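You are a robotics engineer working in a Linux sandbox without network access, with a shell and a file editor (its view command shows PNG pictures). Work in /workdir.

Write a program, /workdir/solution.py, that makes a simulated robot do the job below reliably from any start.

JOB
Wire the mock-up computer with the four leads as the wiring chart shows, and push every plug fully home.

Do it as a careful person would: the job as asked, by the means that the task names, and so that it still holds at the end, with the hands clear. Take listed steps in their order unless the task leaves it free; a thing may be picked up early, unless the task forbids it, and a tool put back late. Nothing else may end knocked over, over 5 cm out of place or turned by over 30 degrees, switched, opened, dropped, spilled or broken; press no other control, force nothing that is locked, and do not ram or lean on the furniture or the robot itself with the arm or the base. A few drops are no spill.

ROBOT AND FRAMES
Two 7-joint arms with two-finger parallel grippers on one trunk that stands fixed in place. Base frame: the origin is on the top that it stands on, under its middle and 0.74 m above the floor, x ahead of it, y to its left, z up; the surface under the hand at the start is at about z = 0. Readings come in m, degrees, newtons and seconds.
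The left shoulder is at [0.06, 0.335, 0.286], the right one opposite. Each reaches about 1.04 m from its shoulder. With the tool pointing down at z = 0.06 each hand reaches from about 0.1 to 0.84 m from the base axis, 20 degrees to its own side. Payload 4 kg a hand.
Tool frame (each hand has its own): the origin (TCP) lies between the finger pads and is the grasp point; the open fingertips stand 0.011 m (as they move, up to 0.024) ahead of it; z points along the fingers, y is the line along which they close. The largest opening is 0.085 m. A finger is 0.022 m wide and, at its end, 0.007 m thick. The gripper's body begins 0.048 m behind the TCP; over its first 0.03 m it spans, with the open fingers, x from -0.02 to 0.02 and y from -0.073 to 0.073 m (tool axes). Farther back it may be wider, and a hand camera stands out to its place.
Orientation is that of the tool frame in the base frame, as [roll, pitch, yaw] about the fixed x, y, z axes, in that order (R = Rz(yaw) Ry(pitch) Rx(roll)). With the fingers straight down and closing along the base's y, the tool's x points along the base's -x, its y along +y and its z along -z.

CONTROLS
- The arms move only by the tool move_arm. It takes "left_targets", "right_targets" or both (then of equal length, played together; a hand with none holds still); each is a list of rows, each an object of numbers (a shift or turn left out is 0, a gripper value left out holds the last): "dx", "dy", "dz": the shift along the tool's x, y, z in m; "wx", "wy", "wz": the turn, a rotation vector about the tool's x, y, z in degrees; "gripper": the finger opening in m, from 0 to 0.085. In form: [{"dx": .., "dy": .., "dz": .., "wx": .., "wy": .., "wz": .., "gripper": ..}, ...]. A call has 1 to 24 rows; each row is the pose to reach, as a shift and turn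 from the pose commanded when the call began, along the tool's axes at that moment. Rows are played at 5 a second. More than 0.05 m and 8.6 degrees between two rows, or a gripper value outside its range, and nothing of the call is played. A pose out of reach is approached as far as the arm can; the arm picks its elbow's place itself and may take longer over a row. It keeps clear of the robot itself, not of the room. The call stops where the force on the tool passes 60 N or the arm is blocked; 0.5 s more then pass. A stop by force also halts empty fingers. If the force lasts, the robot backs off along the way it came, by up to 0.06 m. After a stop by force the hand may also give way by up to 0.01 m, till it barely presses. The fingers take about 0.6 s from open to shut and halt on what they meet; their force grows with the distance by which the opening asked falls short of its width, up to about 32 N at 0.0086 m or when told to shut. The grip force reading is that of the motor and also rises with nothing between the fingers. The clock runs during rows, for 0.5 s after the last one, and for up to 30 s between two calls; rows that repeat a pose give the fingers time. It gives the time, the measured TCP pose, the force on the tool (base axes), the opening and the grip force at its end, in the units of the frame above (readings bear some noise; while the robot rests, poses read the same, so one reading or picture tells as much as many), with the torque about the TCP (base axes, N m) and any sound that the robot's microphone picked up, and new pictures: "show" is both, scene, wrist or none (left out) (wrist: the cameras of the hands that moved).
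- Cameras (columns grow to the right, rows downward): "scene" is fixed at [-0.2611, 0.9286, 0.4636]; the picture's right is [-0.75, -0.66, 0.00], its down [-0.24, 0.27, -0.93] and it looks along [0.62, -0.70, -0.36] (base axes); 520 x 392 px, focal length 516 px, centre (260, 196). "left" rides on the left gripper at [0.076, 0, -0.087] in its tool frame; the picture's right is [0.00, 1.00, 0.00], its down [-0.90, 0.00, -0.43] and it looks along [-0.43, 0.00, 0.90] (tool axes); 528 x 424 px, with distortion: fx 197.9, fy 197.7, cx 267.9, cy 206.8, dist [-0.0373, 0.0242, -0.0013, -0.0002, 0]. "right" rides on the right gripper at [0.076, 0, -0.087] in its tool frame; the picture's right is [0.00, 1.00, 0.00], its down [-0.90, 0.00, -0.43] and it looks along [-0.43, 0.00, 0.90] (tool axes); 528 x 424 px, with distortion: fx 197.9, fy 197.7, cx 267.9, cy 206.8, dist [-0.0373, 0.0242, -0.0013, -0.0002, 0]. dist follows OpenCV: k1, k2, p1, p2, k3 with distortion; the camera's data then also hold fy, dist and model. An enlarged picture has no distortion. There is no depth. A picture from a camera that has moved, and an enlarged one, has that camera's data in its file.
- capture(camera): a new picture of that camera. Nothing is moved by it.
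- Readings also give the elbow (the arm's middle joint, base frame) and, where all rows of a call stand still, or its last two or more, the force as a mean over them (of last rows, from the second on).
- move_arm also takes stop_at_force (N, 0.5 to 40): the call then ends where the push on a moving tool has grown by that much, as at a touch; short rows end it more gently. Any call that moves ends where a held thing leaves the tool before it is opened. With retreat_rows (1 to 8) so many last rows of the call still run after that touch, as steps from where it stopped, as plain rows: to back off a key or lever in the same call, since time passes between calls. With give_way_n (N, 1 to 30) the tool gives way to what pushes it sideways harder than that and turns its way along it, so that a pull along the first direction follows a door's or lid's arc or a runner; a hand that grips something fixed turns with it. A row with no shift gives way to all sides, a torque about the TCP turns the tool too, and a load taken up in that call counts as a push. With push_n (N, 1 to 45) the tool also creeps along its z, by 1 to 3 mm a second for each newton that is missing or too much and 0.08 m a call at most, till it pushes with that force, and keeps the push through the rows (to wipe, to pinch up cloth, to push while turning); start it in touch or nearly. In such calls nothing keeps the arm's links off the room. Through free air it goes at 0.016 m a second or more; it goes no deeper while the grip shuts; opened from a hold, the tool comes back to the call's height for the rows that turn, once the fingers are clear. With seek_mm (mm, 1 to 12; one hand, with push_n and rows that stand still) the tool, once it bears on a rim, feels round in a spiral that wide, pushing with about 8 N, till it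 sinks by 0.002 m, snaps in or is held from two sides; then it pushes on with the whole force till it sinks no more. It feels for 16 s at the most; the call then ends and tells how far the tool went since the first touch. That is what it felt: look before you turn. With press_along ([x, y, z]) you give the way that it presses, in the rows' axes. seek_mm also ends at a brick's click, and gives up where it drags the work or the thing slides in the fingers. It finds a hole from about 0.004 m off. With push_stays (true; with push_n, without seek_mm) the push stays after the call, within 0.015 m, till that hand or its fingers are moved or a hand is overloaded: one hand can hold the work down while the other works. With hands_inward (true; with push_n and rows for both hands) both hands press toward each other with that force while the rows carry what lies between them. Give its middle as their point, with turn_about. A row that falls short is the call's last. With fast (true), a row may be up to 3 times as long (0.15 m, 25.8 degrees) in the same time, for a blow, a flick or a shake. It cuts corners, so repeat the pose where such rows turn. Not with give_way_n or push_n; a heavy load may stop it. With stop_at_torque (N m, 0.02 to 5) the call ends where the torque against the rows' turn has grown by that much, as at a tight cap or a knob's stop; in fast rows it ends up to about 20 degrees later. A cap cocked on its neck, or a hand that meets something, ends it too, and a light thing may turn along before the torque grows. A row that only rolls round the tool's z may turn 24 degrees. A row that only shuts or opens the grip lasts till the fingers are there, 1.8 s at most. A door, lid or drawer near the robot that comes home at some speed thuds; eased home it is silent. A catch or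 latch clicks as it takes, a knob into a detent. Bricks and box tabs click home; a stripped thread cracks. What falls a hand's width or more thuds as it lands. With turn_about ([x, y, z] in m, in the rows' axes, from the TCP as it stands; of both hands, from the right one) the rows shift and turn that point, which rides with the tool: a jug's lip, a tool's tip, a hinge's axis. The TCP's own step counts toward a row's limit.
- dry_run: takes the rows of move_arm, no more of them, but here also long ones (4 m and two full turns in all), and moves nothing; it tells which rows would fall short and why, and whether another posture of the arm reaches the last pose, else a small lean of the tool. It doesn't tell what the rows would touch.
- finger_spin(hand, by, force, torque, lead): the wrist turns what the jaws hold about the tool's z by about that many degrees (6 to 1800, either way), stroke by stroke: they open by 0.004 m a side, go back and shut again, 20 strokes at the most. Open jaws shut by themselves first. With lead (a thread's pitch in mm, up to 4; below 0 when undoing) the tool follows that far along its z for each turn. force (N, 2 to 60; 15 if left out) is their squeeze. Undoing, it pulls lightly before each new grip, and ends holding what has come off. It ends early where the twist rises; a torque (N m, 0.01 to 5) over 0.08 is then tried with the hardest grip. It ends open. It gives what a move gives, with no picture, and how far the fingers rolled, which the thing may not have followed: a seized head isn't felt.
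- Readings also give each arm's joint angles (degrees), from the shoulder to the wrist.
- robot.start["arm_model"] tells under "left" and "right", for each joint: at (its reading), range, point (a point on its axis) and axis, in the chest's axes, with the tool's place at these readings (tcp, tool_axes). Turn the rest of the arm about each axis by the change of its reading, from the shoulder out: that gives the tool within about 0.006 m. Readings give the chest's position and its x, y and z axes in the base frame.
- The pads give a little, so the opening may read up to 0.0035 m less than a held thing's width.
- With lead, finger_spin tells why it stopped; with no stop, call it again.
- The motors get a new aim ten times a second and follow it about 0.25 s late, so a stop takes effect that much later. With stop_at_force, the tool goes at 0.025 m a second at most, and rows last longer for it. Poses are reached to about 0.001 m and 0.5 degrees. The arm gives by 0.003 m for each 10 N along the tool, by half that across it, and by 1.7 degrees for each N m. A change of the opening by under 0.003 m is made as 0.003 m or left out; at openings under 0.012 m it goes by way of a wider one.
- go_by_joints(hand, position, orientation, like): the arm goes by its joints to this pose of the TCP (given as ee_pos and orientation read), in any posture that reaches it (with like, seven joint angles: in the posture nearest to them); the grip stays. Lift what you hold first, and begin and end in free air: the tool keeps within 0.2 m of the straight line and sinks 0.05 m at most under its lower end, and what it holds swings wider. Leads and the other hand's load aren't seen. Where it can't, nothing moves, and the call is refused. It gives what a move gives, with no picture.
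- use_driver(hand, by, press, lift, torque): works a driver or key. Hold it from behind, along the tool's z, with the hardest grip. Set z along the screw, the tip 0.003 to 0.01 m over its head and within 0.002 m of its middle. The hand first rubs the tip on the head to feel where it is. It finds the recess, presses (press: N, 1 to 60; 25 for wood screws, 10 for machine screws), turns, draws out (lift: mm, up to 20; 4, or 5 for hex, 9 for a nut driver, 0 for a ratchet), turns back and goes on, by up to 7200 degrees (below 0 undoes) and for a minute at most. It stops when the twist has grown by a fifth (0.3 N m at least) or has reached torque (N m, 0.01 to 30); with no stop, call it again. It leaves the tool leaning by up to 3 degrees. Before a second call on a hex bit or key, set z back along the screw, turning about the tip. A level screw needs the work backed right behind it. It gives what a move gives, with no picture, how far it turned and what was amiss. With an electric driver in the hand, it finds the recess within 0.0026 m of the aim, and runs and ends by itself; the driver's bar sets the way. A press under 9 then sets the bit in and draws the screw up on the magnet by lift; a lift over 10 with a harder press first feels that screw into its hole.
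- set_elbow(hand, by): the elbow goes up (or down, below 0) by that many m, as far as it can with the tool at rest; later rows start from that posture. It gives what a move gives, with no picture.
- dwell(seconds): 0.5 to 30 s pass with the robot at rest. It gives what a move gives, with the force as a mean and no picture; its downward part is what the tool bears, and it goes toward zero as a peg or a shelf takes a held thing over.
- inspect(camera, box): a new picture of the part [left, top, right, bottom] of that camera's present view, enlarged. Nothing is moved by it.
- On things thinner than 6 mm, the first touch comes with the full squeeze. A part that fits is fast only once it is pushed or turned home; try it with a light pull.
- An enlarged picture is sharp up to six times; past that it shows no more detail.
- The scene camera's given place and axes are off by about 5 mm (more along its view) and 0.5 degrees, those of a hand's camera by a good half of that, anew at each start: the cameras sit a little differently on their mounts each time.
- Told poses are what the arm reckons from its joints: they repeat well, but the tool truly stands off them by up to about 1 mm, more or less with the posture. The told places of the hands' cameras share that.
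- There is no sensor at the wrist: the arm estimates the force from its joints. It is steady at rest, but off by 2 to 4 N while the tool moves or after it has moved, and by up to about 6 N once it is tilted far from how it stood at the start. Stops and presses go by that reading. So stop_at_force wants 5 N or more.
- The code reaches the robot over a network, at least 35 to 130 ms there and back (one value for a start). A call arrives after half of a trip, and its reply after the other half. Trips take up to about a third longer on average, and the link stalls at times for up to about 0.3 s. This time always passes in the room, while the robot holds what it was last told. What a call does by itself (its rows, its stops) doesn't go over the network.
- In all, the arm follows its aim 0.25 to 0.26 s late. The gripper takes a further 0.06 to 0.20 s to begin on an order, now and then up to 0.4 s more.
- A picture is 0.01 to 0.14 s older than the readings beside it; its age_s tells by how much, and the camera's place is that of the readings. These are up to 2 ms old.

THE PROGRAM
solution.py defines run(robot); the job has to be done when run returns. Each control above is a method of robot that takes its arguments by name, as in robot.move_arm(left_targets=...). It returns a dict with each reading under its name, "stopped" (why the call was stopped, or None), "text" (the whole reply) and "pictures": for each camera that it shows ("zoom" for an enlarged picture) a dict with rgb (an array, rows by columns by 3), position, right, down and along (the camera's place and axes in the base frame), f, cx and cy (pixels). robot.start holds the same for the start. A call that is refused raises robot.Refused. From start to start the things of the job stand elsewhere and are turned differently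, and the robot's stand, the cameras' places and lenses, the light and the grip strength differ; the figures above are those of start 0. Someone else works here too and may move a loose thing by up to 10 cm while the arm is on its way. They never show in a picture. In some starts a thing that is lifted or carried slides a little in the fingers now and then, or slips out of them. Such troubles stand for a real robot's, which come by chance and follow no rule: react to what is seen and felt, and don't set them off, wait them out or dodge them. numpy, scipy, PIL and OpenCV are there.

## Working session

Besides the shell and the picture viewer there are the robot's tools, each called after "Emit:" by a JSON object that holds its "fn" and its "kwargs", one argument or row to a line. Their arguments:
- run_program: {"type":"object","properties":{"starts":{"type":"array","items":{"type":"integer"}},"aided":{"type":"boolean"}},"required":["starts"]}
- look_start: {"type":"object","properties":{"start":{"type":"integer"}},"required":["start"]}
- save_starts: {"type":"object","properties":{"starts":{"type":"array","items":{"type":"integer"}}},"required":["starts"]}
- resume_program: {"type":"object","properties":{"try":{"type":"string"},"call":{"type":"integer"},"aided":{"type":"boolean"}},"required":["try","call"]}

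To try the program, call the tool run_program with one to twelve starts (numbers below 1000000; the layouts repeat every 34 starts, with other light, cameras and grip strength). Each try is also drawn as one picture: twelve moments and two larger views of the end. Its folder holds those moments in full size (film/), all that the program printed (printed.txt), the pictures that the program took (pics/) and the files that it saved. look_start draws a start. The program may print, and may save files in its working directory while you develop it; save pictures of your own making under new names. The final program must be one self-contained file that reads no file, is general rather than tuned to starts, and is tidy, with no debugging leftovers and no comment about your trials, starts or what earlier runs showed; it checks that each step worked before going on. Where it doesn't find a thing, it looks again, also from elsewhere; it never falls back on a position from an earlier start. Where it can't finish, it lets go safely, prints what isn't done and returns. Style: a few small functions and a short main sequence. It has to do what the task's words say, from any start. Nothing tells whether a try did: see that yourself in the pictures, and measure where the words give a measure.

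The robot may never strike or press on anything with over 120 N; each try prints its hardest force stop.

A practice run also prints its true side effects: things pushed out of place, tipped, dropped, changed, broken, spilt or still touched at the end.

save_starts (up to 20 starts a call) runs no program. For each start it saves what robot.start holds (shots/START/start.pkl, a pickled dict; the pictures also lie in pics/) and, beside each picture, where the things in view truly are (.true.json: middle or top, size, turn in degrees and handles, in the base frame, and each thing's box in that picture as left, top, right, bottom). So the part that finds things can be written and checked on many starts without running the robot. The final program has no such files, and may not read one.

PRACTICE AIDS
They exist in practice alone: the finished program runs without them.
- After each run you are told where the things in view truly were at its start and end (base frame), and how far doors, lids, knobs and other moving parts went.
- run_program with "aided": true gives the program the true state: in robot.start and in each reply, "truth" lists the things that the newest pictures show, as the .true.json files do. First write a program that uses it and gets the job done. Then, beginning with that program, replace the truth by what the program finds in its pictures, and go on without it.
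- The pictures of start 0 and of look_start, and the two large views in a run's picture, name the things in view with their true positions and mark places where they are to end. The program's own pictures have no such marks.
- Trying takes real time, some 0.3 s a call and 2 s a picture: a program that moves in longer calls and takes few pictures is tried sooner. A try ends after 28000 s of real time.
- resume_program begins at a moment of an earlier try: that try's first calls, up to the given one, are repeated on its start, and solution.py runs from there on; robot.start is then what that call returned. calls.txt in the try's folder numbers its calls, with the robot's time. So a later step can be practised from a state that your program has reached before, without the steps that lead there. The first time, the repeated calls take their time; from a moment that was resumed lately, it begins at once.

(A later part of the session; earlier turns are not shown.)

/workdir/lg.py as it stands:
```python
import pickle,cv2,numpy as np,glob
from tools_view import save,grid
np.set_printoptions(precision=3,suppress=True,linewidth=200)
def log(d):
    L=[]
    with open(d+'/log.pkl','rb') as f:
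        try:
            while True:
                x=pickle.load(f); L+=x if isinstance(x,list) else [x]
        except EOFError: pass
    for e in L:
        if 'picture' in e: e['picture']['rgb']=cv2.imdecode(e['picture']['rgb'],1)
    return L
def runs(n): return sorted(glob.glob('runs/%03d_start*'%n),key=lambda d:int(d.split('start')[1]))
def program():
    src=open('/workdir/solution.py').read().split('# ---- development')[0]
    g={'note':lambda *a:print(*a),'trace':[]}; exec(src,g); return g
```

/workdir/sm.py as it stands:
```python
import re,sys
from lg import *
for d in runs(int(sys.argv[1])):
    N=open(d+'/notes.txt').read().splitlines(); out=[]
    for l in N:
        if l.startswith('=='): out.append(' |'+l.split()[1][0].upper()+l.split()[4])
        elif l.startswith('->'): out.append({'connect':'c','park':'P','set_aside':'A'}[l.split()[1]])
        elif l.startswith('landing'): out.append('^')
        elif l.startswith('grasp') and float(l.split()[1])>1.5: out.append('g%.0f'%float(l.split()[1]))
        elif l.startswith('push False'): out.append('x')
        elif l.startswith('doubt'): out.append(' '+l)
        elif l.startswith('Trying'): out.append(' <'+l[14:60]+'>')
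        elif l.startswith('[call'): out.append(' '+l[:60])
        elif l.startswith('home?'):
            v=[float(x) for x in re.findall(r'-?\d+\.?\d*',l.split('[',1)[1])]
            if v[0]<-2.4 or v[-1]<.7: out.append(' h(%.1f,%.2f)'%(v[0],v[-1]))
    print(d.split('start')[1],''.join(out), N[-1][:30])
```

View /workdir/v/s.png

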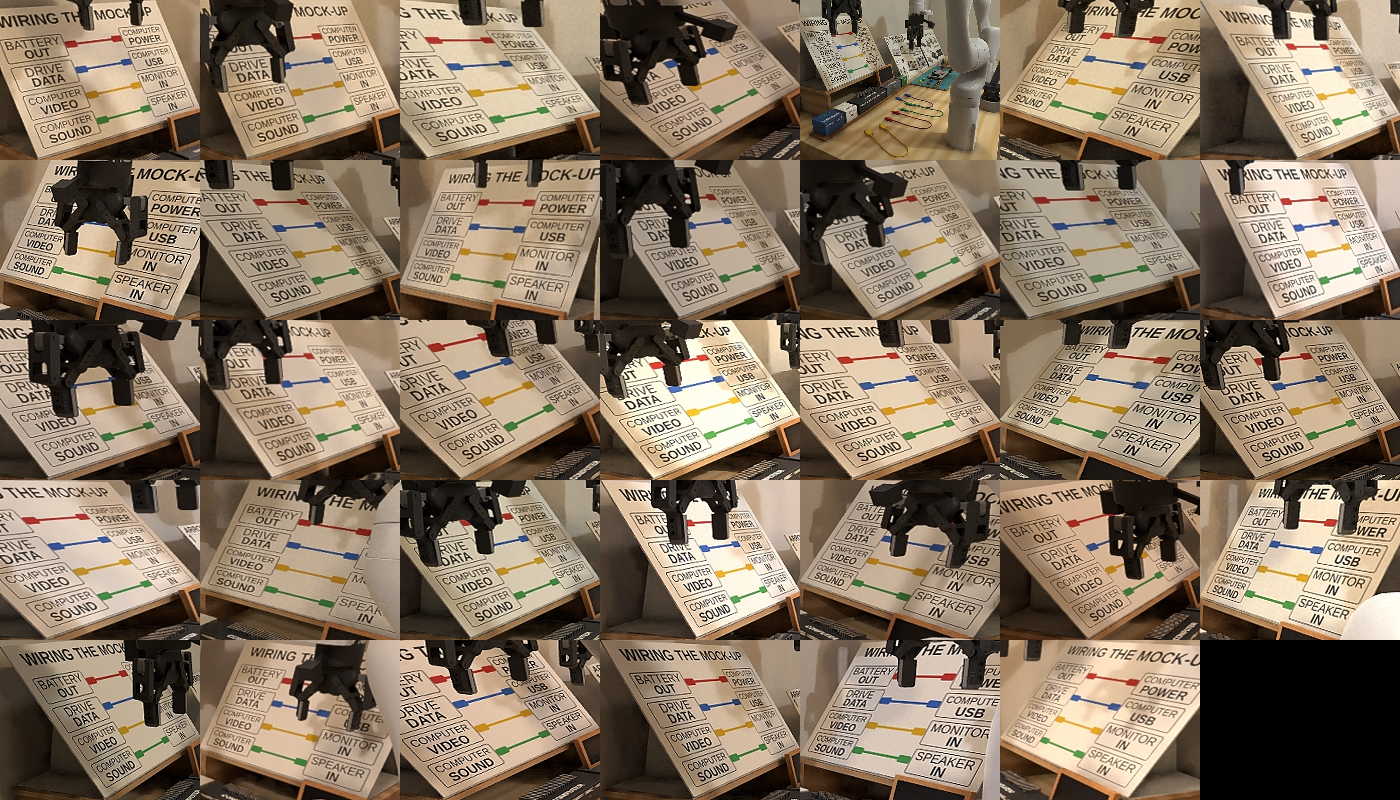

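Emit:
{"fn": "run_program", "kwargs": {
  "starts": [36,44,47,51,53,56,57,64,67,48,55,39],
  "aided": true
}}

```text
start 36: the program ran to its end; ended at 615 s after 381 calls; force stops 0; side effects: none; picture: runs/022_start36/film.png
truly, at the start (base frame, m): yellow video lead middle [0.2, 0.158, 0.003]; yellow video plug middle [0.265, 0.243, 0.006], turned -55.0 degrees; yellow video plug middle [0.302, 0.191, 0.006], turned -55.0 degrees; red power lead middle [0.266, 0.004, 0.003]; red power plug middle [0.335, 0.086, 0.006], turned -58.0 degrees; red power plug middle [0.37, 0.032, 0.006], turned -57.0 degrees; green audio lead middle [0.203, -0.045, 0.004]; green audio plug middle [0.306, 0.007, 0.006], turned -78.0 degrees; green audio plug middle [0.305, -0.065, 0.006], turned -77.0 degrees; blue usb lead middle [0.266, -0.153, 0.003]; blue usb plug middle [0.372, -0.142, 0.005], turned -101.0 degrees; blue usb plug middle [0.359, -0.205, 0.005], turned -101.0 degrees; wiring chart middle [0.598, 0.035, 0.255], turned -90.0 degrees; yellow keycap middle [0.36, -0.34, 0.016], turned -90.0 degrees; red keycap middle [0.31, -0.34, 0.016], turned -90.0 degrees; green key switch middle [0.255, -0.318, 0.019], turned -90.0 degrees
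truly, at the end (base frame, m): yellow video lead middle [0.315, -0.029, 0.017]; yellow video plug middle [0.405, 0.067, 0.033], turned -90.0 degrees; yellow video plug middle [0.405, -0.121, 0.033], turned -90.0 degrees; red power lead middle [0.308, 0.212, 0.017]; red power plug middle [0.405, 0.28, 0.034], turned -90.0 degrees; red power plug middle [0.405, 0.143, 0.033], turned -90.0 degrees; green audio lead middle [0.325, -0.125, 0.017]; green audio plug middle [0.407, -0.009, 0.034], turned -90.0 degrees; green audio plug middle [0.407, -0.241, 0.034], turned -91.0 degrees; blue usb lead middle [0.307, 0.162, 0.016]; blue usb plug middle [0.405, 0.213, 0.034], turned -90.0 degrees; blue usb plug middle [0.405, 0.105, 0.033], turned -90.0 degrees; wiring chart middle [0.598, 0.035, 0.255], turned -90.0 degrees; keypad case middle [0.305, -0.52, 0.027], turned -90.0 degrees; yellow key switch middle [0.255, -0.399, 0.019], turned -90.0 degrees; teal kit board middle [0.305, -0.52, 0.008], turned -90.0 degrees
All eight plugs are home.

start 44: the program ran to its end; ended at 591 s after 378 calls; force stops 0; side effects: none; picture: runs/022_start44/film.png
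truly, at the start (base frame, m): yellow video lead middle [0.223, 0.386, 0.003]; yellow video plug middle [0.304, 0.456, 0.006], turned -67.0 degrees; yellow video plug middle [0.329, 0.397, 0.006], turned -67.0 degrees; red power lead middle [0.228, 0.276, 0.003]; red power plug middle [0.332, 0.302, 0.006], turned -93.0 degrees; red power plug middle [0.328, 0.238, 0.006], turned -93.0 degrees; green audio lead middle [0.264, 0.098, 0.003]; green audio plug middle [0.335, 0.18, 0.006], turned -58.0 degrees; green audio plug middle [0.369, 0.126, 0.006], turned -58.0 degrees; blue usb lead middle [0.172, 0.036, 0.004]; blue usb plug middle [0.265, 0.088, 0.006], turned -77.0 degrees; blue usb plug middle [0.277, 0.025, 0.005], turned -78.0 degrees; wiring chart middle [0.598, 0.235, 0.255], turned -90.0 degrees; yellow keycap middle [0.36, -0.14, 0.016], turned -90.0 degrees; red keycap middle [0.31, -0.14, 0.016], turned -90.0 degrees; green key switch middle [0.255, -0.118, 0.019], turned -90.0 degrees
truly, at the end (base frame, m): yellow video lead middle [0.315, 0.173, 0.017]; yellow video plug middle [0.405, 0.267, 0.034], turned -90.0 degrees; yellow video plug middle [0.405, 0.079, 0.034], turned -90.0 degrees; red power lead middle [0.309, 0.412, 0.017]; red power plug middle [0.405, 0.48, 0.034], turned -90.0 degrees; red power plug middle [0.405, 0.343, 0.033], turned -90.0 degrees; green audio lead middle [0.325, 0.075, 0.017]; green audio plug middle [0.407, 0.191, 0.034], turned -90.0 degrees; green audio plug middle [0.407, -0.041, 0.034], turned -91.0 degrees; blue usb lead middle [0.307, 0.358, 0.017]; blue usb plug middle [0.405, 0.413, 0.034], turned -90.0 degrees; blue usb plug middle [0.405, 0.305, 0.034], turned -90.0 degrees; wiring chart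 middle [0.598, 0.235, 0.255], turned -90.0 degrees; keypad case middle [0.305, -0.32, 0.027], turned -90.0 degrees
All eight plugs are home.

start 47: the program ran to its end; ended at 527 s after 359 calls; force stops 0; side effects: none; picture: runs/022_start47/film.png
truly, at the start (base frame, m): yellow video lead middle [0.242, 0.289, 0.004]; yellow video plug middle [0.346, 0.318, 0.006], turned -89.0 degrees; yellow video plug middle [0.341, 0.251, 0.006], turned -95.0 degrees; red power lead middle [0.26, 0.222, 0.003]; red power plug middle [0.365, 0.199, 0.006], turned -120.0 degrees; red power plug middle [0.333, 0.144, 0.006], turned -119.0 degrees; green audio lead middle [0.26, -0.032, 0.003]; green audio plug middle [0.366, -0.008, 0.006], turned -94.0 degrees; green audio plug middle [0.361, -0.072, 0.006], turned -94.0 degrees; blue usb lead middle [0.176, -0.149, 0.003]; blue usb plug middle [0.282, -0.138, 0.005], turned -102.0 degrees; blue usb plug middle [0.269, -0.201, 0.005], turned -102.0 degrees; wiring chart middle [0.598, 0.035, 0.255], turned -90.0 degrees; yellow keycap middle [0.36, -0.34, 0.016], turned -90.0 degrees; red keycap middle [0.31, -0.34, 0.016], turned -90.0 degrees; green key switch middle [0.255, -0.318, 0.019], turned -90.0 degrees
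truly, at the end (base frame, m): yellow video lead middle [0.315, -0.028, 0.017]; yellow video plug middle [0.404, 0.067, 0.034], turned -90.0 degrees; yellow video plug middle [0.405, -0.121, 0.034], turned -90.0 degrees; red power lead middle [0.309, 0.212, 0.018]; red power plug middle [0.405, 0.28, 0.034], turned -90.0 degrees; red power plug middle [0.405, 0.143, 0.034], turned -90.0 degrees; green audio lead middle [0.325, -0.124, 0.017]; green audio plug middle [0.407, -0.009, 0.034], turned -90.0 degrees; green audio plug middle [0.407, -0.241, 0.034], turned -90.0 degrees; blue usb lead middle [0.307, 0.161, 0.019]; blue usb plug middle [0.405, 0.213, 0.034], turned -90.0 degrees; blue usb plug middle [0.405, 0.105, 0.034], turned -90.0 degrees; wiring chart middle [0.598, 0.035, 0.255], turned -90.0 degrees; keypad case middle [0.305, -0.52, 0.027], turned -90.0 degrees; yellow key switch middle [0.255, -0.399, 0.019], turned -90.0 degrees; teal kit board middle [0.305, -0.52, 0.008], turned -90.0 degrees
All eight plugs are home.

start 51: the program ran to its end; ended at 658 s after 436 calls; force stops 0; side effects: none; picture: runs/022_start51/film.png
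truly, at the start (base frame, m): yellow video lead middle [0.167, 0.182, 0.003]; yellow video plug middle [0.261, 0.233, 0.006], turned -79.0 degrees; yellow video plug middle [0.273, 0.17, 0.006], turned -79.0 degrees; red power lead middle [0.261, 0.064, 0.003]; red power plug middle [0.347, 0.101, 0.006], turned -69.0 degrees; red power plug middle [0.37, 0.042, 0.006], turned -69.0 degrees; green audio lead middle [0.185, 0.016, 0.003]; green audio plug middle [0.294, 0.016, 0.006], turned -107.0 degrees; green audio plug middle [0.275, -0.045, 0.006], turned -107.0 degrees; blue usb lead middle [0.252, -0.231, 0.003]; blue usb plug middle [0.328, -0.157, 0.005], turned -63.0 degrees; blue usb plug middle [0.357, -0.214, 0.005], turned -63.0 degrees; wiring chart middle [0.598, 0.035, 0.255], turned -90.0 degrees; yellow keycap middle [0.36, -0.34, 0.016], turned -90.0 degrees; red keycap middle [0.31, -0.34, 0.016], turned -90.0 degrees; green key switch middle [0.255, -0.318, 0.019], turned -90.0 degrees
truly, at the end (base frame, m): yellow video lead middle [0.315, -0.027, 0.017]; yellow video plug middle [0.405, 0.067, 0.033], turned -90.0 degrees; yellow video plug middle [0.405, -0.121, 0.034], turned -90.0 degrees; red power lead middle [0.312, 0.228, 0.017]; red power plug middle [0.405, 0.28, 0.034], turned -90.0 degrees; red power plug middle [0.405, 0.143, 0.034], turned -90.0 degrees; green audio lead middle [0.325, -0.126, 0.017]; green audio plug middle [0.407, -0.009, 0.034], turned -90.0 degrees; green audio plug middle [0.407, -0.241, 0.034], turned -91.0 degrees; blue usb lead middle [0.307, 0.163, 0.017]; blue usb plug middle [0.405, 0.213, 0.034], turned -90.0 degrees; blue usb plug middle [0.405, 0.105, 0.034], turned -90.0 degrees; wiring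 chart middle [0.598, 0.035, 0.255], turned -90.0 degrees; keypad case middle [0.305, -0.52, 0.027], turned -90.0 degrees; yellow key switch middle [0.255, -0.399, 0.019], turned -90.0 degrees; teal kit board middle [0.305, -0.52, 0.008], turned -90.0 degrees
All eight plugs are home.

start 53: the program ran to its end; ended at 549 s after 359 calls; force stops 0; side effects: none; picture: runs/022_start53/film.png
truly, at the start (base frame, m): yellow video lead middle [0.237, 0.31, 0.003]; yellow video plug middle [0.342, 0.289, 0.006], turned -119.0 degrees; yellow video plug middle [0.311, 0.233, 0.006], turned -119.0 degrees; red power lead middle [0.25, 0.085, 0.003]; red power plug middle [0.32, 0.165, 0.006], turned -59.0 degrees; red power plug middle [0.353, 0.111, 0.006], turned -59.0 degrees; green audio lead middle [0.242, -0.028, 0.008]; green audio plug middle [0.353, -0.014, 0.006], turned -109.0 degrees; green audio plug middle [0.333, -0.074, 0.006], turned -109.0 degrees; blue usb lead middle [0.146, -0.086, 0.004]; blue usb plug middle [0.242, -0.04, 0.006], turned -82.0 degrees; blue usb plug middle [0.251, -0.103, 0.005], turned -82.0 degrees; wiring chart middle [0.598, 0.045, 0.255], turned -90.0 degrees; green key switch middle [0.255, -0.318, 0.019], turned -90.0 degrees; yellow keycap middle [0.36, -0.34, 0.016], turned -90.0 degrees; red keycap middle [0.31, -0.34, 0.016], turned -90.0 degrees
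truly, at the end (base frame, m): yellow video lead middle [0.315, -0.028, 0.017]; yellow video plug middle [0.405, 0.067, 0.034], turned -90.0 degrees; yellow video plug middle [0.405, -0.121, 0.034], turned -90.0 degrees; red power lead middle [0.309, 0.212, 0.017]; red power plug middle [0.405, 0.28, 0.034], turned -90.0 degrees; red power plug middle [0.405, 0.143, 0.034], turned -90.0 degrees; green audio lead middle [0.328, -0.127, 0.022]; green audio plug middle [0.407, -0.009, 0.034], turned -90.0 degrees; green audio plug middle [0.407, -0.241, 0.034], turned -90.0 degrees; blue usb lead middle [0.307, 0.161, 0.016]; blue usb plug middle [0.405, 0.213, 0.034], turned -90.0 degrees; blue usb plug middle [0.405, 0.105, 0.034], turned -90.0 degrees; wiring chart middle [0.598, 0.045, 0.255], turned -90.0 degrees; keypad case middle [0.305, -0.52, 0.027], turned -90.0 degrees; yellow key switch middle [0.255, -0.399, 0.019], turned -90.0 degrees; teal kit board middle [0.305, -0.52, 0.008], turned -90.0 degrees
All eight plugs are home.

start 56: the program ran to its end; ended at 577 s after 384 calls; force stops 0; side effects: none; picture: runs/022_start56/film.png
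truly, at the start (base frame, m): yellow video lead middle [0.213, 0.191, 0.006]; yellow video plug middle [0.273, 0.278, 0.006], turned -55.0 degrees; yellow video plug middle [0.315, 0.228, 0.006], turned -53.0 degrees; red power lead middle [0.23, 0.174, 0.003]; red power plug middle [0.332, 0.143, 0.006], turned -125.0 degrees; red power plug middle [0.296, 0.09, 0.006], turned -123.0 degrees; green audio lead middle [0.205, 0.006, 0.003]; green audio plug middle [0.311, 0.033, 0.006], turned -93.0 degrees; green audio plug middle [0.308, -0.031, 0.006], turned -93.0 degrees; blue usb lead middle [0.251, -0.175, 0.003]; blue usb plug middle [0.338, -0.114, 0.005], turned -72.0 degrees; blue usb plug middle [0.358, -0.175, 0.005], turned -72.0 degrees; wiring chart middle [0.598, 0.035, 0.255], turned -90.0 degrees; yellow keycap middle [0.36, -0.34, 0.016], turned -90.0 degrees; red keycap middle [0.31, -0.34, 0.016], turned -90.0 degrees; green key switch middle [0.255, -0.318, 0.019], turned -90.0 degrees
truly, at the end (base frame, m): yellow video lead middle [0.316, -0.027, 0.017]; yellow video plug middle [0.405, 0.067, 0.034], turned -90.0 degrees; yellow video plug middle [0.405, -0.121, 0.034], turned -90.0 degrees; red power lead middle [0.309, 0.212, 0.018]; red power plug middle [0.405, 0.28, 0.034], turned -90.0 degrees; red power plug middle [0.405, 0.143, 0.034], turned -90.0 degrees; green audio lead middle [0.325, -0.124, 0.016]; green audio plug middle [0.407, -0.009, 0.034], turned -90.0 degrees; green audio plug middle [0.407, -0.241, 0.034], turned -90.0 degrees; blue usb lead middle [0.307, 0.162, 0.015]; blue usb plug middle [0.405, 0.213, 0.033], turned -90.0 degrees; blue usb plug middle [0.405, 0.105, 0.034], turned -90.0 degrees; wiring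 chart middle [0.598, 0.035, 0.255], turned -90.0 degrees; keypad case middle [0.305, -0.52, 0.027], turned -90.0 degrees; yellow key switch middle [0.255, -0.399, 0.019], turned -90.0 degrees; teal kit board middle [0.305, -0.52, 0.008], turned -90.0 degrees
All eight plugs are home.

start 57: the program ran to its end; ended at 707 s after 418 calls; force stops 0; side effects: none; picture: runs/022_start57/film.png
truly, at the start (base frame, m): yellow video lead middle [0.25, 0.216, 0.003]; yellow video plug middle [0.329, 0.287, 0.006], turned -66.0 degrees; yellow video plug middle [0.355, 0.229, 0.006], turned -66.0 degrees; red power lead middle [0.244, 0.051, 0.005]; red power plug middle [0.353, 0.095, 0.006], turned -81.0 degrees; red power plug middle [0.338, 0.017, 0.006], turned -85.0 degrees; green audio lead middle [0.181, 0.043, 0.003]; green audio plug middle [0.275, 0.096, 0.006], turned -79.0 degrees; green audio plug middle [0.29, 0.035, 0.006], turned -79.0 degrees; blue usb lead middle [0.153, -0.135, 0.003]; blue usb plug middle [0.256, -0.107, 0.005], turned -92.0 degrees; blue usb plug middle [0.254, -0.171, 0.005], turned -92.0 degrees; wiring chart middle [0.598, 0.035, 0.255], turned -90.0 degrees; yellow keycap middle [0.36, -0.34, 0.016], turned -90.0 degrees; red keycap middle [0.31, -0.34, 0.016], turned -90.0 degrees; green key switch middle [0.255, -0.318, 0.019], turned -90.0 degrees
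truly, at the end (base frame, m): yellow video lead middle [0.315, -0.027, 0.017]; yellow video plug middle [0.405, 0.067, 0.034], turned -90.0 degrees; yellow video plug middle [0.405, -0.121, 0.033], turned -90.0 degrees; red power lead middle [0.323, 0.211, 0.019]; red power plug middle [0.405, 0.28, 0.034], turned 90.0 degrees; red power plug middle [0.405, 0.143, 0.034], turned 90.0 degrees; green audio lead middle [0.326, -0.125, 0.016]; green audio plug middle [0.407, -0.009, 0.034], turned -89.0 degrees; green audio plug middle [0.407, -0.241, 0.034], turned -91.0 degrees; blue usb lead middle [0.307, 0.161, 0.017]; blue usb plug middle [0.405, 0.213, 0.033], turned -90.0 degrees; blue usb plug middle [0.405, 0.105, 0.034], turned -90.0 degrees; wiring chart middle [0.598, 0.035, 0.255], turned -90.0 degrees; keypad case middle [0.305, -0.52, 0.027], turned -90.0 degrees; yellow key switch middle [0.255, -0.399, 0.019], turned -90.0 degrees; teal kit board middle [0.305, -0.52, 0.008], turned -90.0 degrees
All eight plugs are home.

start 64: the program ran to its end; ended at 701 s after 441 calls; force stops 0; side effects: none; picture: runs/022_start64/film.png
truly, at the start (base frame, m): yellow video lead middle [0.203, 0.236, 0.003]; yellow video plug middle [0.309, 0.251, 0.006], turned -99.0 degrees; yellow video plug middle [0.298, 0.188, 0.006], turned -99.0 degrees; red power lead middle [0.251, 0.081, 0.003]; red power plug middle [0.348, 0.125, 0.006], turned -83.0 degrees; red power plug middle [0.355, 0.061, 0.006], turned -83.0 degrees; green audio lead middle [0.219, -0.056, 0.004]; green audio plug middle [0.297, 0.019, 0.006], turned -61.0 degrees; green audio plug middle [0.327, -0.037, 0.006], turned -66.0 degrees; blue usb lead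 middle [0.262, -0.114, 0.004]; blue usb plug middle [0.37, -0.116, 0.005], turned -105.0 degrees; blue usb plug middle [0.348, -0.175, 0.005], turned -108.0 degrees; wiring chart middle [0.598, 0.035, 0.255], turned -90.0 degrees; yellow keycap middle [0.36, -0.34, 0.016], turned -90.0 degrees; red keycap middle [0.31, -0.34, 0.016], turned -90.0 degrees; green key switch middle [0.255, -0.318, 0.019], turned -90.0 degrees
truly, at the end (base frame, m): yellow video lead middle [0.315, -0.026, 0.016]; yellow video plug middle [0.405, 0.067, 0.033], turned -90.0 degrees; yellow video plug middle [0.405, -0.121, 0.033], turned -90.0 degrees; red power lead middle [0.308, 0.212, 0.016]; red power plug middle [0.405, 0.28, 0.033], turned -90.0 degrees; red power plug middle [0.405, 0.143, 0.034], turned -90.0 degrees; green audio lead middle [0.351, -0.126, 0.022]; green audio plug middle [0.407, -0.009, 0.034], turned 91.0 degrees; green audio plug middle [0.407, -0.241, 0.034], turned 89.0 degrees; blue usb lead middle [0.307, 0.161, 0.015]; blue usb plug middle [0.405, 0.213, 0.033], turned -90.0 degrees; blue usb plug middle [0.405, 0.105, 0.033], turned -90.0 degrees; wiring chart middle [0.598, 0.035, 0.255], turned -90.0 degrees; keypad case middle [0.305, -0.52, 0.027], turned -90.0 degrees; yellow key switch middle [0.255, -0.399, 0.019], turned -90.0 degrees; teal kit board middle [0.305, -0.52, 0.008], turned -90.0 degrees
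Trying again: something is in the way of the fingers.
All eight plugs are home.

start 67: the program ran to its end; ended at 698 s after 417 calls; force stops 0; side effects: none; picture: runs/022_start67/film.png
truly, at the start (base frame, m): yellow video lead middle [0.261, 0.186, 0.003]; yellow video plug middle [0.352, 0.241, 0.006], turned -76.0 degrees; yellow video plug middle [0.367, 0.179, 0.006], turned -76.0 degrees; red power lead middle [0.202, 0.043, 0.003]; red power plug middle [0.28, 0.116, 0.006], turned -63.0 degrees; red power plug middle [0.308, 0.059, 0.006], turned -66.0 degrees; green audio lead middle [0.258, 0.022, 0.004]; green audio plug middle [0.363, -0.006, 0.006], turned -122.0 degrees; green audio plug middle [0.329, -0.06, 0.006], turned -122.0 degrees; blue usb lead middle [0.197, -0.203, 0.003]; blue usb plug middle [0.279, -0.135, 0.005], turned -68.0 degrees; blue usb plug middle [0.304, -0.194, 0.005], turned -68.0 degrees; wiring chart middle [0.601, 0.025, 0.255], turned -90.0 degrees; yellow keycap middle [0.36, -0.34, 0.016], turned -90.0 degrees; red keycap middle [0.31, -0.34, 0.016], turned -90.0 degrees; green key switch middle [0.255, -0.318, 0.019], turned -90.0 degrees
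truly, at the end (base frame, m): yellow video lead middle [0.315, -0.028, 0.019]; yellow video plug middle [0.405, 0.067, 0.035], turned -90.0 degrees; yellow video plug middle [0.405, -0.121, 0.034], turned -90.0 degrees; red power lead middle [0.309, 0.213, 0.016]; red power plug middle [0.405, 0.28, 0.034], turned -90.0 degrees; red power plug middle [0.405, 0.143, 0.034], turned -90.0 degrees; green audio lead middle [0.326, -0.124, 0.017]; green audio plug middle [0.407, -0.009, 0.034], turned -90.0 degrees; green audio plug middle [0.407, -0.241, 0.034], turned -90.0 degrees; blue usb lead middle [0.307, 0.161, 0.018]; blue usb plug middle [0.405, 0.213, 0.034], turned -90.0 degrees; blue usb plug middle [0.405, 0.105, 0.034], turned -90.0 degrees; keypad case middle [0.305, -0.52, 0.027], turned -90.0 degrees; wiring chart middle [0.601, 0.025, 0.255], turned -90.0 degrees; yellow key switch middle [0.255, -0.399, 0.019], turned -90.0 degrees; teal kit board middle [0.305, -0.52, 0.008], turned -90.0 degrees
Trying again: something is in the way of the fingers.
All eight plugs are home.

start 48: the program ran to its end; ended at 621 s after 421 calls; force stops 0; side effects: none; picture: runs/022_start48/film.png
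truly, at the start (base frame, m): yellow video lead middle [0.279, 0.385, 0.003]; yellow video plug middle [0.384, 0.406, 0.006], turned -96.0 degrees; yellow video plug middle [0.377, 0.342, 0.006], turned -96.0 degrees; red power lead middle [0.271, 0.233, 0.003]; red power plug middle [0.368, 0.278, 0.006], turned -83.0 degrees; red power plug middle [0.377, 0.214, 0.006], turned -83.0 degrees; green audio lead middle [0.293, 0.108, 0.003]; green audio plug middle [0.381, 0.172, 0.006], turned -72.0 degrees; green audio plug middle [0.402, 0.112, 0.006], turned -70.0 degrees; blue usb lead middle [0.249, -0.006, 0.003]; blue usb plug middle [0.334, 0.049, 0.005], turned -73.0 degrees; blue usb plug middle [0.357, 0.003, 0.005], turned -76.0 degrees; wiring chart middle [0.648, 0.185, 0.255], turned -90.0 degrees; green key switch middle [0.305, -0.168, 0.019], turned -90.0 degrees; red keycap middle [0.36, -0.19, 0.016], turned -90.0 degrees; yellow keycap middle [0.41, -0.19, 0.016], turned -90.0 degrees
truly, at the end (base frame, m): yellow video lead middle [0.365, 0.123, 0.015]; yellow video plug middle [0.455, 0.217, 0.032], turned -90.0 degrees; yellow video plug middle [0.455, 0.029, 0.033], turned -90.0 degrees; red power lead middle [0.359, 0.362, 0.017]; red power plug middle [0.455, 0.43, 0.034], turned -90.0 degrees; red power plug middle [0.455, 0.293, 0.034], turned -90.0 degrees; green audio lead middle [0.376, 0.026, 0.016]; green audio plug middle [0.457, 0.141, 0.034], turned -90.0 degrees; green audio plug middle [0.457, -0.091, 0.034], turned -90.0 degrees; blue usb lead middle [0.357, 0.31, 0.016]; blue usb plug middle [0.455, 0.363, 0.034], turned -90.0 degrees; blue usb plug middle [0.454, 0.255, 0.034], turned -90.0 degrees; wiring chart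 middle [0.648, 0.185, 0.255], turned -90.0 degrees; keypad case middle [0.355, -0.37, 0.027], turned -90.0 degrees; teal kit board middle [0.355, -0.37, 0.008], turned -90.0 degrees
All eight plugs are home.

start 55: the program ran to its end; ended at 605 s after 385 calls; force stops 0; side effects: none; picture: runs/022_start55/film.png
truly, at the start (base frame, m): yellow video lead middle [0.263, 0.554, 0.003]; yellow video plug middle [0.368, 0.536, 0.006], turned -117.0 degrees; yellow video plug middle [0.338, 0.479, 0.006], turned -117.0 degrees; red power lead middle [0.244, 0.398, 0.003]; red power plug middle [0.35, 0.412, 0.006], turned -100.0 degrees; red power plug middle [0.339, 0.349, 0.006], turned -100.0 degrees; green audio lead middle [0.194, 0.311, 0.003]; green audio plug middle [0.296, 0.273, 0.006], turned -128.0 degrees; green audio plug middle [0.257, 0.223, 0.006], turned -127.0 degrees; blue usb lead middle [0.229, 0.175, 0.003]; blue usb plug middle [0.331, 0.207, 0.005], turned -90.0 degrees; blue usb plug middle [0.331, 0.143, 0.005], turned -90.0 degrees; wiring chart middle [0.598, 0.285, 0.255], turned -90.0 degrees; yellow keycap middle [0.36, -0.09, 0.016], turned -90.0 degrees; red keycap middle [0.31, -0.09, 0.016], turned -90.0 degrees; green keycap middle [0.36, -0.14, 0.016], turned -90.0 degrees
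truly, at the end (base frame, m): yellow video lead middle [0.316, 0.223, 0.017]; yellow video plug middle [0.405, 0.317, 0.034], turned -90.0 degrees; yellow video plug middle [0.405, 0.129, 0.034], turned -90.0 degrees; red power lead middle [0.309, 0.462, 0.017]; red power plug middle [0.405, 0.53, 0.034], turned -90.0 degrees; red power plug middle [0.405, 0.393, 0.034], turned -90.0 degrees; green audio lead middle [0.326, 0.125, 0.017]; green audio plug middle [0.407, 0.241, 0.034], turned -90.0 degrees; green audio plug middle [0.407, 0.009, 0.034], turned -90.0 degrees; blue usb lead middle [0.318, 0.414, 0.022]; blue usb plug middle [0.405, 0.463, 0.034], turned 90.0 degrees; blue usb plug middle [0.405, 0.355, 0.034], turned 90.0 degrees; wiring chart middle [0.598, 0.285, 0.255], turned -90.0 degrees
Trying again: the green plug has slid in the fingers.
All eight plugs are home.

start 39: the program ran to its end; ended at 618 s after 383 calls; force stops 0; side effects: none; picture: runs/022_start39/film.png
truly, at the start (base frame, m): yellow video lead middle [0.145, 0.125, 0.003]; yellow video plug middle [0.246, 0.159, 0.006], turned -89.0 degrees; yellow video plug middle [0.247, 0.095, 0.006], turned -89.0 degrees; red power lead middle [0.251, 0.044, 0.004]; red power plug middle [0.334, 0.11, 0.006], turned -67.0 degrees; red power plug middle [0.358, 0.052, 0.006], turned -72.0 degrees; green audio lead middle [0.24, -0.023, 0.004]; green audio plug middle [0.347, -0.012, 0.006], turned -98.0 degrees; green audio plug middle [0.339, -0.068, 0.006], turned -102.0 degrees; blue usb lead middle [0.17, -0.138, 0.003]; blue usb plug middle [0.269, -0.1, 0.005], turned -86.0 degrees; blue usb plug middle [0.274, -0.163, 0.005], turned -86.0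 degrees; wiring chart middle [0.598, 0.035, 0.255], turned -90.0 degrees; yellow keycap middle [0.36, -0.34, 0.016], turned -90.0 degrees; red keycap middle [0.31, -0.34, 0.016], turned -90.0 degrees; green key switch middle [0.255, -0.318, 0.019], turned -90.0 degrees
truly, at the end (base frame, m): yellow video lead middle [0.316, -0.027, 0.016]; yellow video plug middle [0.405, 0.067, 0.033], turned -90.0 degrees; yellow video plug middle [0.405, -0.121, 0.034], turned -90.0 degrees; red power lead middle [0.322, 0.207, 0.022]; red power plug middle [0.405, 0.28, 0.034], turned 90.0 degrees; red power plug middle [0.405, 0.143, 0.034], turned 90.0 degrees; green audio lead middle [0.325, -0.124, 0.016]; green audio plug middle [0.407, -0.009, 0.034], turned -90.0 degrees; green audio plug middle [0.407, -0.241, 0.034], turned -90.0 degrees; blue usb lead middle [0.307, 0.164, 0.015]; blue usb plug middle [0.405, 0.213, 0.033], turned -90.0 degrees; blue usb plug middle [0.405, 0.105, 0.033], turned -90.0 degrees; wiring chart middle [0.598, 0.035, 0.255], turned -90.0 degrees; keypad case middle [0.305, -0.52, 0.027], turned -90.0 degrees; yellow key switch middle [0.255, -0.399, 0.019], turned -90.0 degrees; teal kit board middle [0.305, -0.52, 0.008], turned -90.0 degrees
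All eight plugs are home.
```

```bash
cd /workdir; python sm.py 22; python mate.py 22 | grep -v '^low' | sort | cut -c1-70 | paste - - ; grep -h '^rig' runs/022_*/notes.txt | cut -c1-110; python ortho.py 22 55:230 64:0:330 67:0:200
```

```text
36  |B27P |G52c^ |G94c |Y130P [call 149 stopped: stopped in row 4 (left hand): the force o |R155c |R190c |Y225c |Y260c |B295c^ |B334c All eight plugs are home.
39  |B27P |G52c^ |G93c |Y131P |R156c |R191c |Y226c |Y262c |B297c^ |B335c All eight plugs are home.
44  |B27P |G52c |G89c |Y126P |R151c |R186c |Y221c |Y256c |B291c^ |B330c All eight plugs are home.
47  |B27P |G52c |G89c |Y127c^ |Y167c |R202c |R237c |B272c^ |B311c All eight plugs are home.
48  |B27P |G52c^xx |G130c |Y167P |R192c |R227c |Y261c |Y296c |B335c^ |B374c All eight plugs are home.
51  |B27P |G52c^ |G98cxxx |Y183P |R208c |R243c |Y278c |Y313c |B350c^ |B389c All eight plugs are home.
53  |B27P |G52c |G90c |Y127c^ |Y167c |R202c |R237c |B272c^ |B311c All eight plugs are home.
55  |B27P |G52c^ <the green plug has slid in the fingers.> |G82c |G119c |Y155c^ |Y194c |R229c |R264c |B299c^ |B337c All eight plugs are home.
56  |B27P |G52c^x |G115c |Y152c^ |Y192c |R227c |R262c |B297c^ |B336c All eight plugs are home.
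57  |B27P |G52c^ |R94P |G119c |Y158P |R183c^ |R221c |Y256c^ |Y296c |B331c^ |B370c All eight plugs are home.
64  |B27P |G52g3g4P <something is in the way of the fingers.> |G74g3g3P |G106c |G143c |Y181P |R206c |R242c |Y277c |Y312c |B350c^ |B393c All eight plugs are home.
67  |B27P |G52c^ |G93c |Y131c^ |Y170c |R206g3g3P [call 222 stopped: stopped in row 5 (left hand): the force o <something is in the way of the fingers.> |R228g3g3P |R260c |R295c |B330c^ |B369c All eight plugs are home.
fly  36 blue 1 (-105  120    0) -> (-112  115   40)	fly  36 green -1 (-105  120    0) -> ( -94  111   30)
fly  39 blue 1 (-105  120    0) -> (-110  113   30)	fly  39 green 1 (-105  120    0) -> (-106  125   40)
fly  44 blue -1 ( -95  110    0) -> (-100   97   30)	fly  47 blue 1 (-105  120    0) -> (-110  123   40)
fly  47 yellow -1 (-115  130    0) -> ( -92  119   40)	fly  48 blue 1 (-105  120    0) -> (-110  119   40)
fly  48 green 1 (-105  120    0) -> (-102  125   40)	fly  51 blue 1 (-105  120    0) -> (-112  113   30)
fly  51 green -1 (-105  120    0) -> ( -90  111   30)	fly  53 blue 1 (-105  120    0) -> (-110  115   30)
fly  53 yellow -1 (-105  130    0) -> ( -86  129   40)	fly  55 blue 1 ( -85  120    0) -> ( -96  103   70)
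fly  55 green 1 (-105  120    0) -> ( -68    3   10)	fly  55 yellow -1 ( -95  140    0) -> ( -90  137   40)
fly  56 blue 1 (-105  120    0) -> (-110  113   30)	fly  56 green 1 (-105  120    0) -> (-104  121   40)
fly  56 yellow -1 (-115  130    0) -> ( -98  125   40)	fly  57 blue 1 (-105  120    0) -> (-112  125   40)
fly  57 green -1 (-105  120    0) -> (-100  109   30)	fly  57 red 1 (-105  120    0) -> (-104   76   90)
fly  57 yellow -1 (-105  130    0) -> (-102  133   50)	park 36 blue -1 [-0.21, -0.18] 0.0 miss 24 -24 toe 10
park 36 yellow -1 [-0.09, -0.14] 0.0 miss 22 0 toe 60	park 39 blue -1 [-0.21, -0.18] 0.0 miss 0 -8 toe 20
park 39 yellow 1 [-0.19, -0.03] 0.0 miss -2 -12 toe 20	park 44 blue -1 [-0.18, -0.22] 0.0 miss -6 -4 toe 30
park 44 yellow -1 [-0.13, -0.05] 0.0 miss 20 -8 toe 30	park 47 blue 1 [-0.25, -0.21] 0.0 miss -14 8 toe 40
park 48 blue -1 [-0.2, -0.22] 0.0 miss -2 -2 toe 30	park 48 yellow -1 [-0.13, -0.04] 0.0 miss 6 4 toe 40
park 51 blue -1 [-0.21, -0.18] 0.0 miss 18 -18 toe 10	park 51 yellow -1 [-0.19, -0.05] 0.0 miss 18 -2 toe 20
park 53 blue -1 [-0.21, -0.18] 0.0 miss -4 -4 toe 30	park 55 blue 1 [-0.203, -0.225] 25.0 miss -41 37 toe 95
park 56 blue -1 [-0.21, -0.18] 0.0 miss 0 -4 toe 20	park 57 blue 1 [-0.25, -0.21] 0.0 miss -8 8 toe 30
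park 57 red 1 [-0.15, -0.03] 0.0 miss -12 -2 toe 70	park 57 yellow -1 [-0.09, -0.15] 0.0 miss 6 -2 toe 30
park 64 blue -1 [-0.21, -0.18] 0.0 miss -4 -8 toe 20	
rig [0.418 0.037 0. ] [419.3 35.3 0. ] [0. 0. 0.009] [ 0.7 0.6 -3.9] [ 0.056 -0.018 0.002] 8
rig [0.421 0.038 0. ] [419.4 35.2 0. ] [ 0. 0. -0.049] [-1.5 -1.3 1.2] [-0.078 0.101 0.121] 8
rig [0.426 0.234 0. ] [419.6 235.7 0. ] [0. 0. 0.036] [ 0.9 -2.9 2.2] [-0.12 -0.05 0.049] 8
rig [0.42 0.038 0. ] [419.2 36. 0. ] [0. 0. 0.009] [-0.07 0.172 -0.726] [ 0.036 -0.107 0.24 ] 8
rig [0.471 0.18 0. ] [469.6 186.4 0. ] [ 0. 0. -0.042] [ 1.8 -0.7 -5. ] [-0.025 -0.183 0.135] 8
rig [0.414 0.037 0. ] [419.2 35.6 0. ] [ 0. 0. -0.063] [-1.3 4.2 2.4] [ 0.146 -0.027 0.176] 8
rig [0.417 0.037 0. ] [418.8 36.6 0. ] [ 0. 0. -0.027] [-2.3 1.3 0.8] [0.077 0.12 0.101] 8
rig [0.415 0.286 0. ] [419.1 286.2 0. ] [ 0. 0. -0.096] [0.3 3.6 3.7] [ 0.121 -0.008 -0.157] 8
rig [0.427 0.035 0. ] [420.6 36.1 0. ] [0. 0. 0.096] [ 2.6 -3.2 -0.3] [-0.292 -0.013 -0.338] 8
rig [0.418 0.04 0. ] [419.3 37.2 0. ] [0. 0. 0.086] [-0.8 1.1 -2.2] [ 0.043 -0.013 0.165] 8
rig [0.418 0.033 0. ] [419. 34.9 0. ] [ 0. 0. -0.032] [ 0.5 0.6 -2.9] [ 0.139 -0.068 -0.021] 8
rig [0.422 0.04 0. ] [420.4 36.8 0. ] [0. 0. 0.033] [-0.1 -0.5 -2.5] [ 0.001 -0.017 0.052] 8
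18Traceback (most recent call last):
  File "/workdir/mate.py", line 20, in <module>
    L=a['l']; q=min(Q,key=lambda q:np.hypot(q[0]-L[3],q[1]-L[4])); print('park',d.split('start')[1],c,s,L[3:5],L[6],'miss %.0f %.0f toe %.0f'%((q[0]-L[3])*1000,-s*(q[1]-L[4])*1000,-s*(q[2]-L[6])))
                ~~~^^^^^^^^^^^^^^^^^^^^^^^^^^^^^^^^^^^^^^^^^^^^^^
  File "/workdir/mate.py", line 20, in <lambda>
    L=a['l']; q=min(Q,key=lambda q:np.hypot(q[0]-L[3],q[1]-L[4])); print('park',d.split('start')[1],c,s,L[3:5],L[6],'miss %.0f %.0f toe %.0f'%((q[0]-L[3])*1000,-s*(q[1]-L[4])*1000,-s*(q[2]-L[6])))
                                                 ~^^^
IndexError: string index out of range
```

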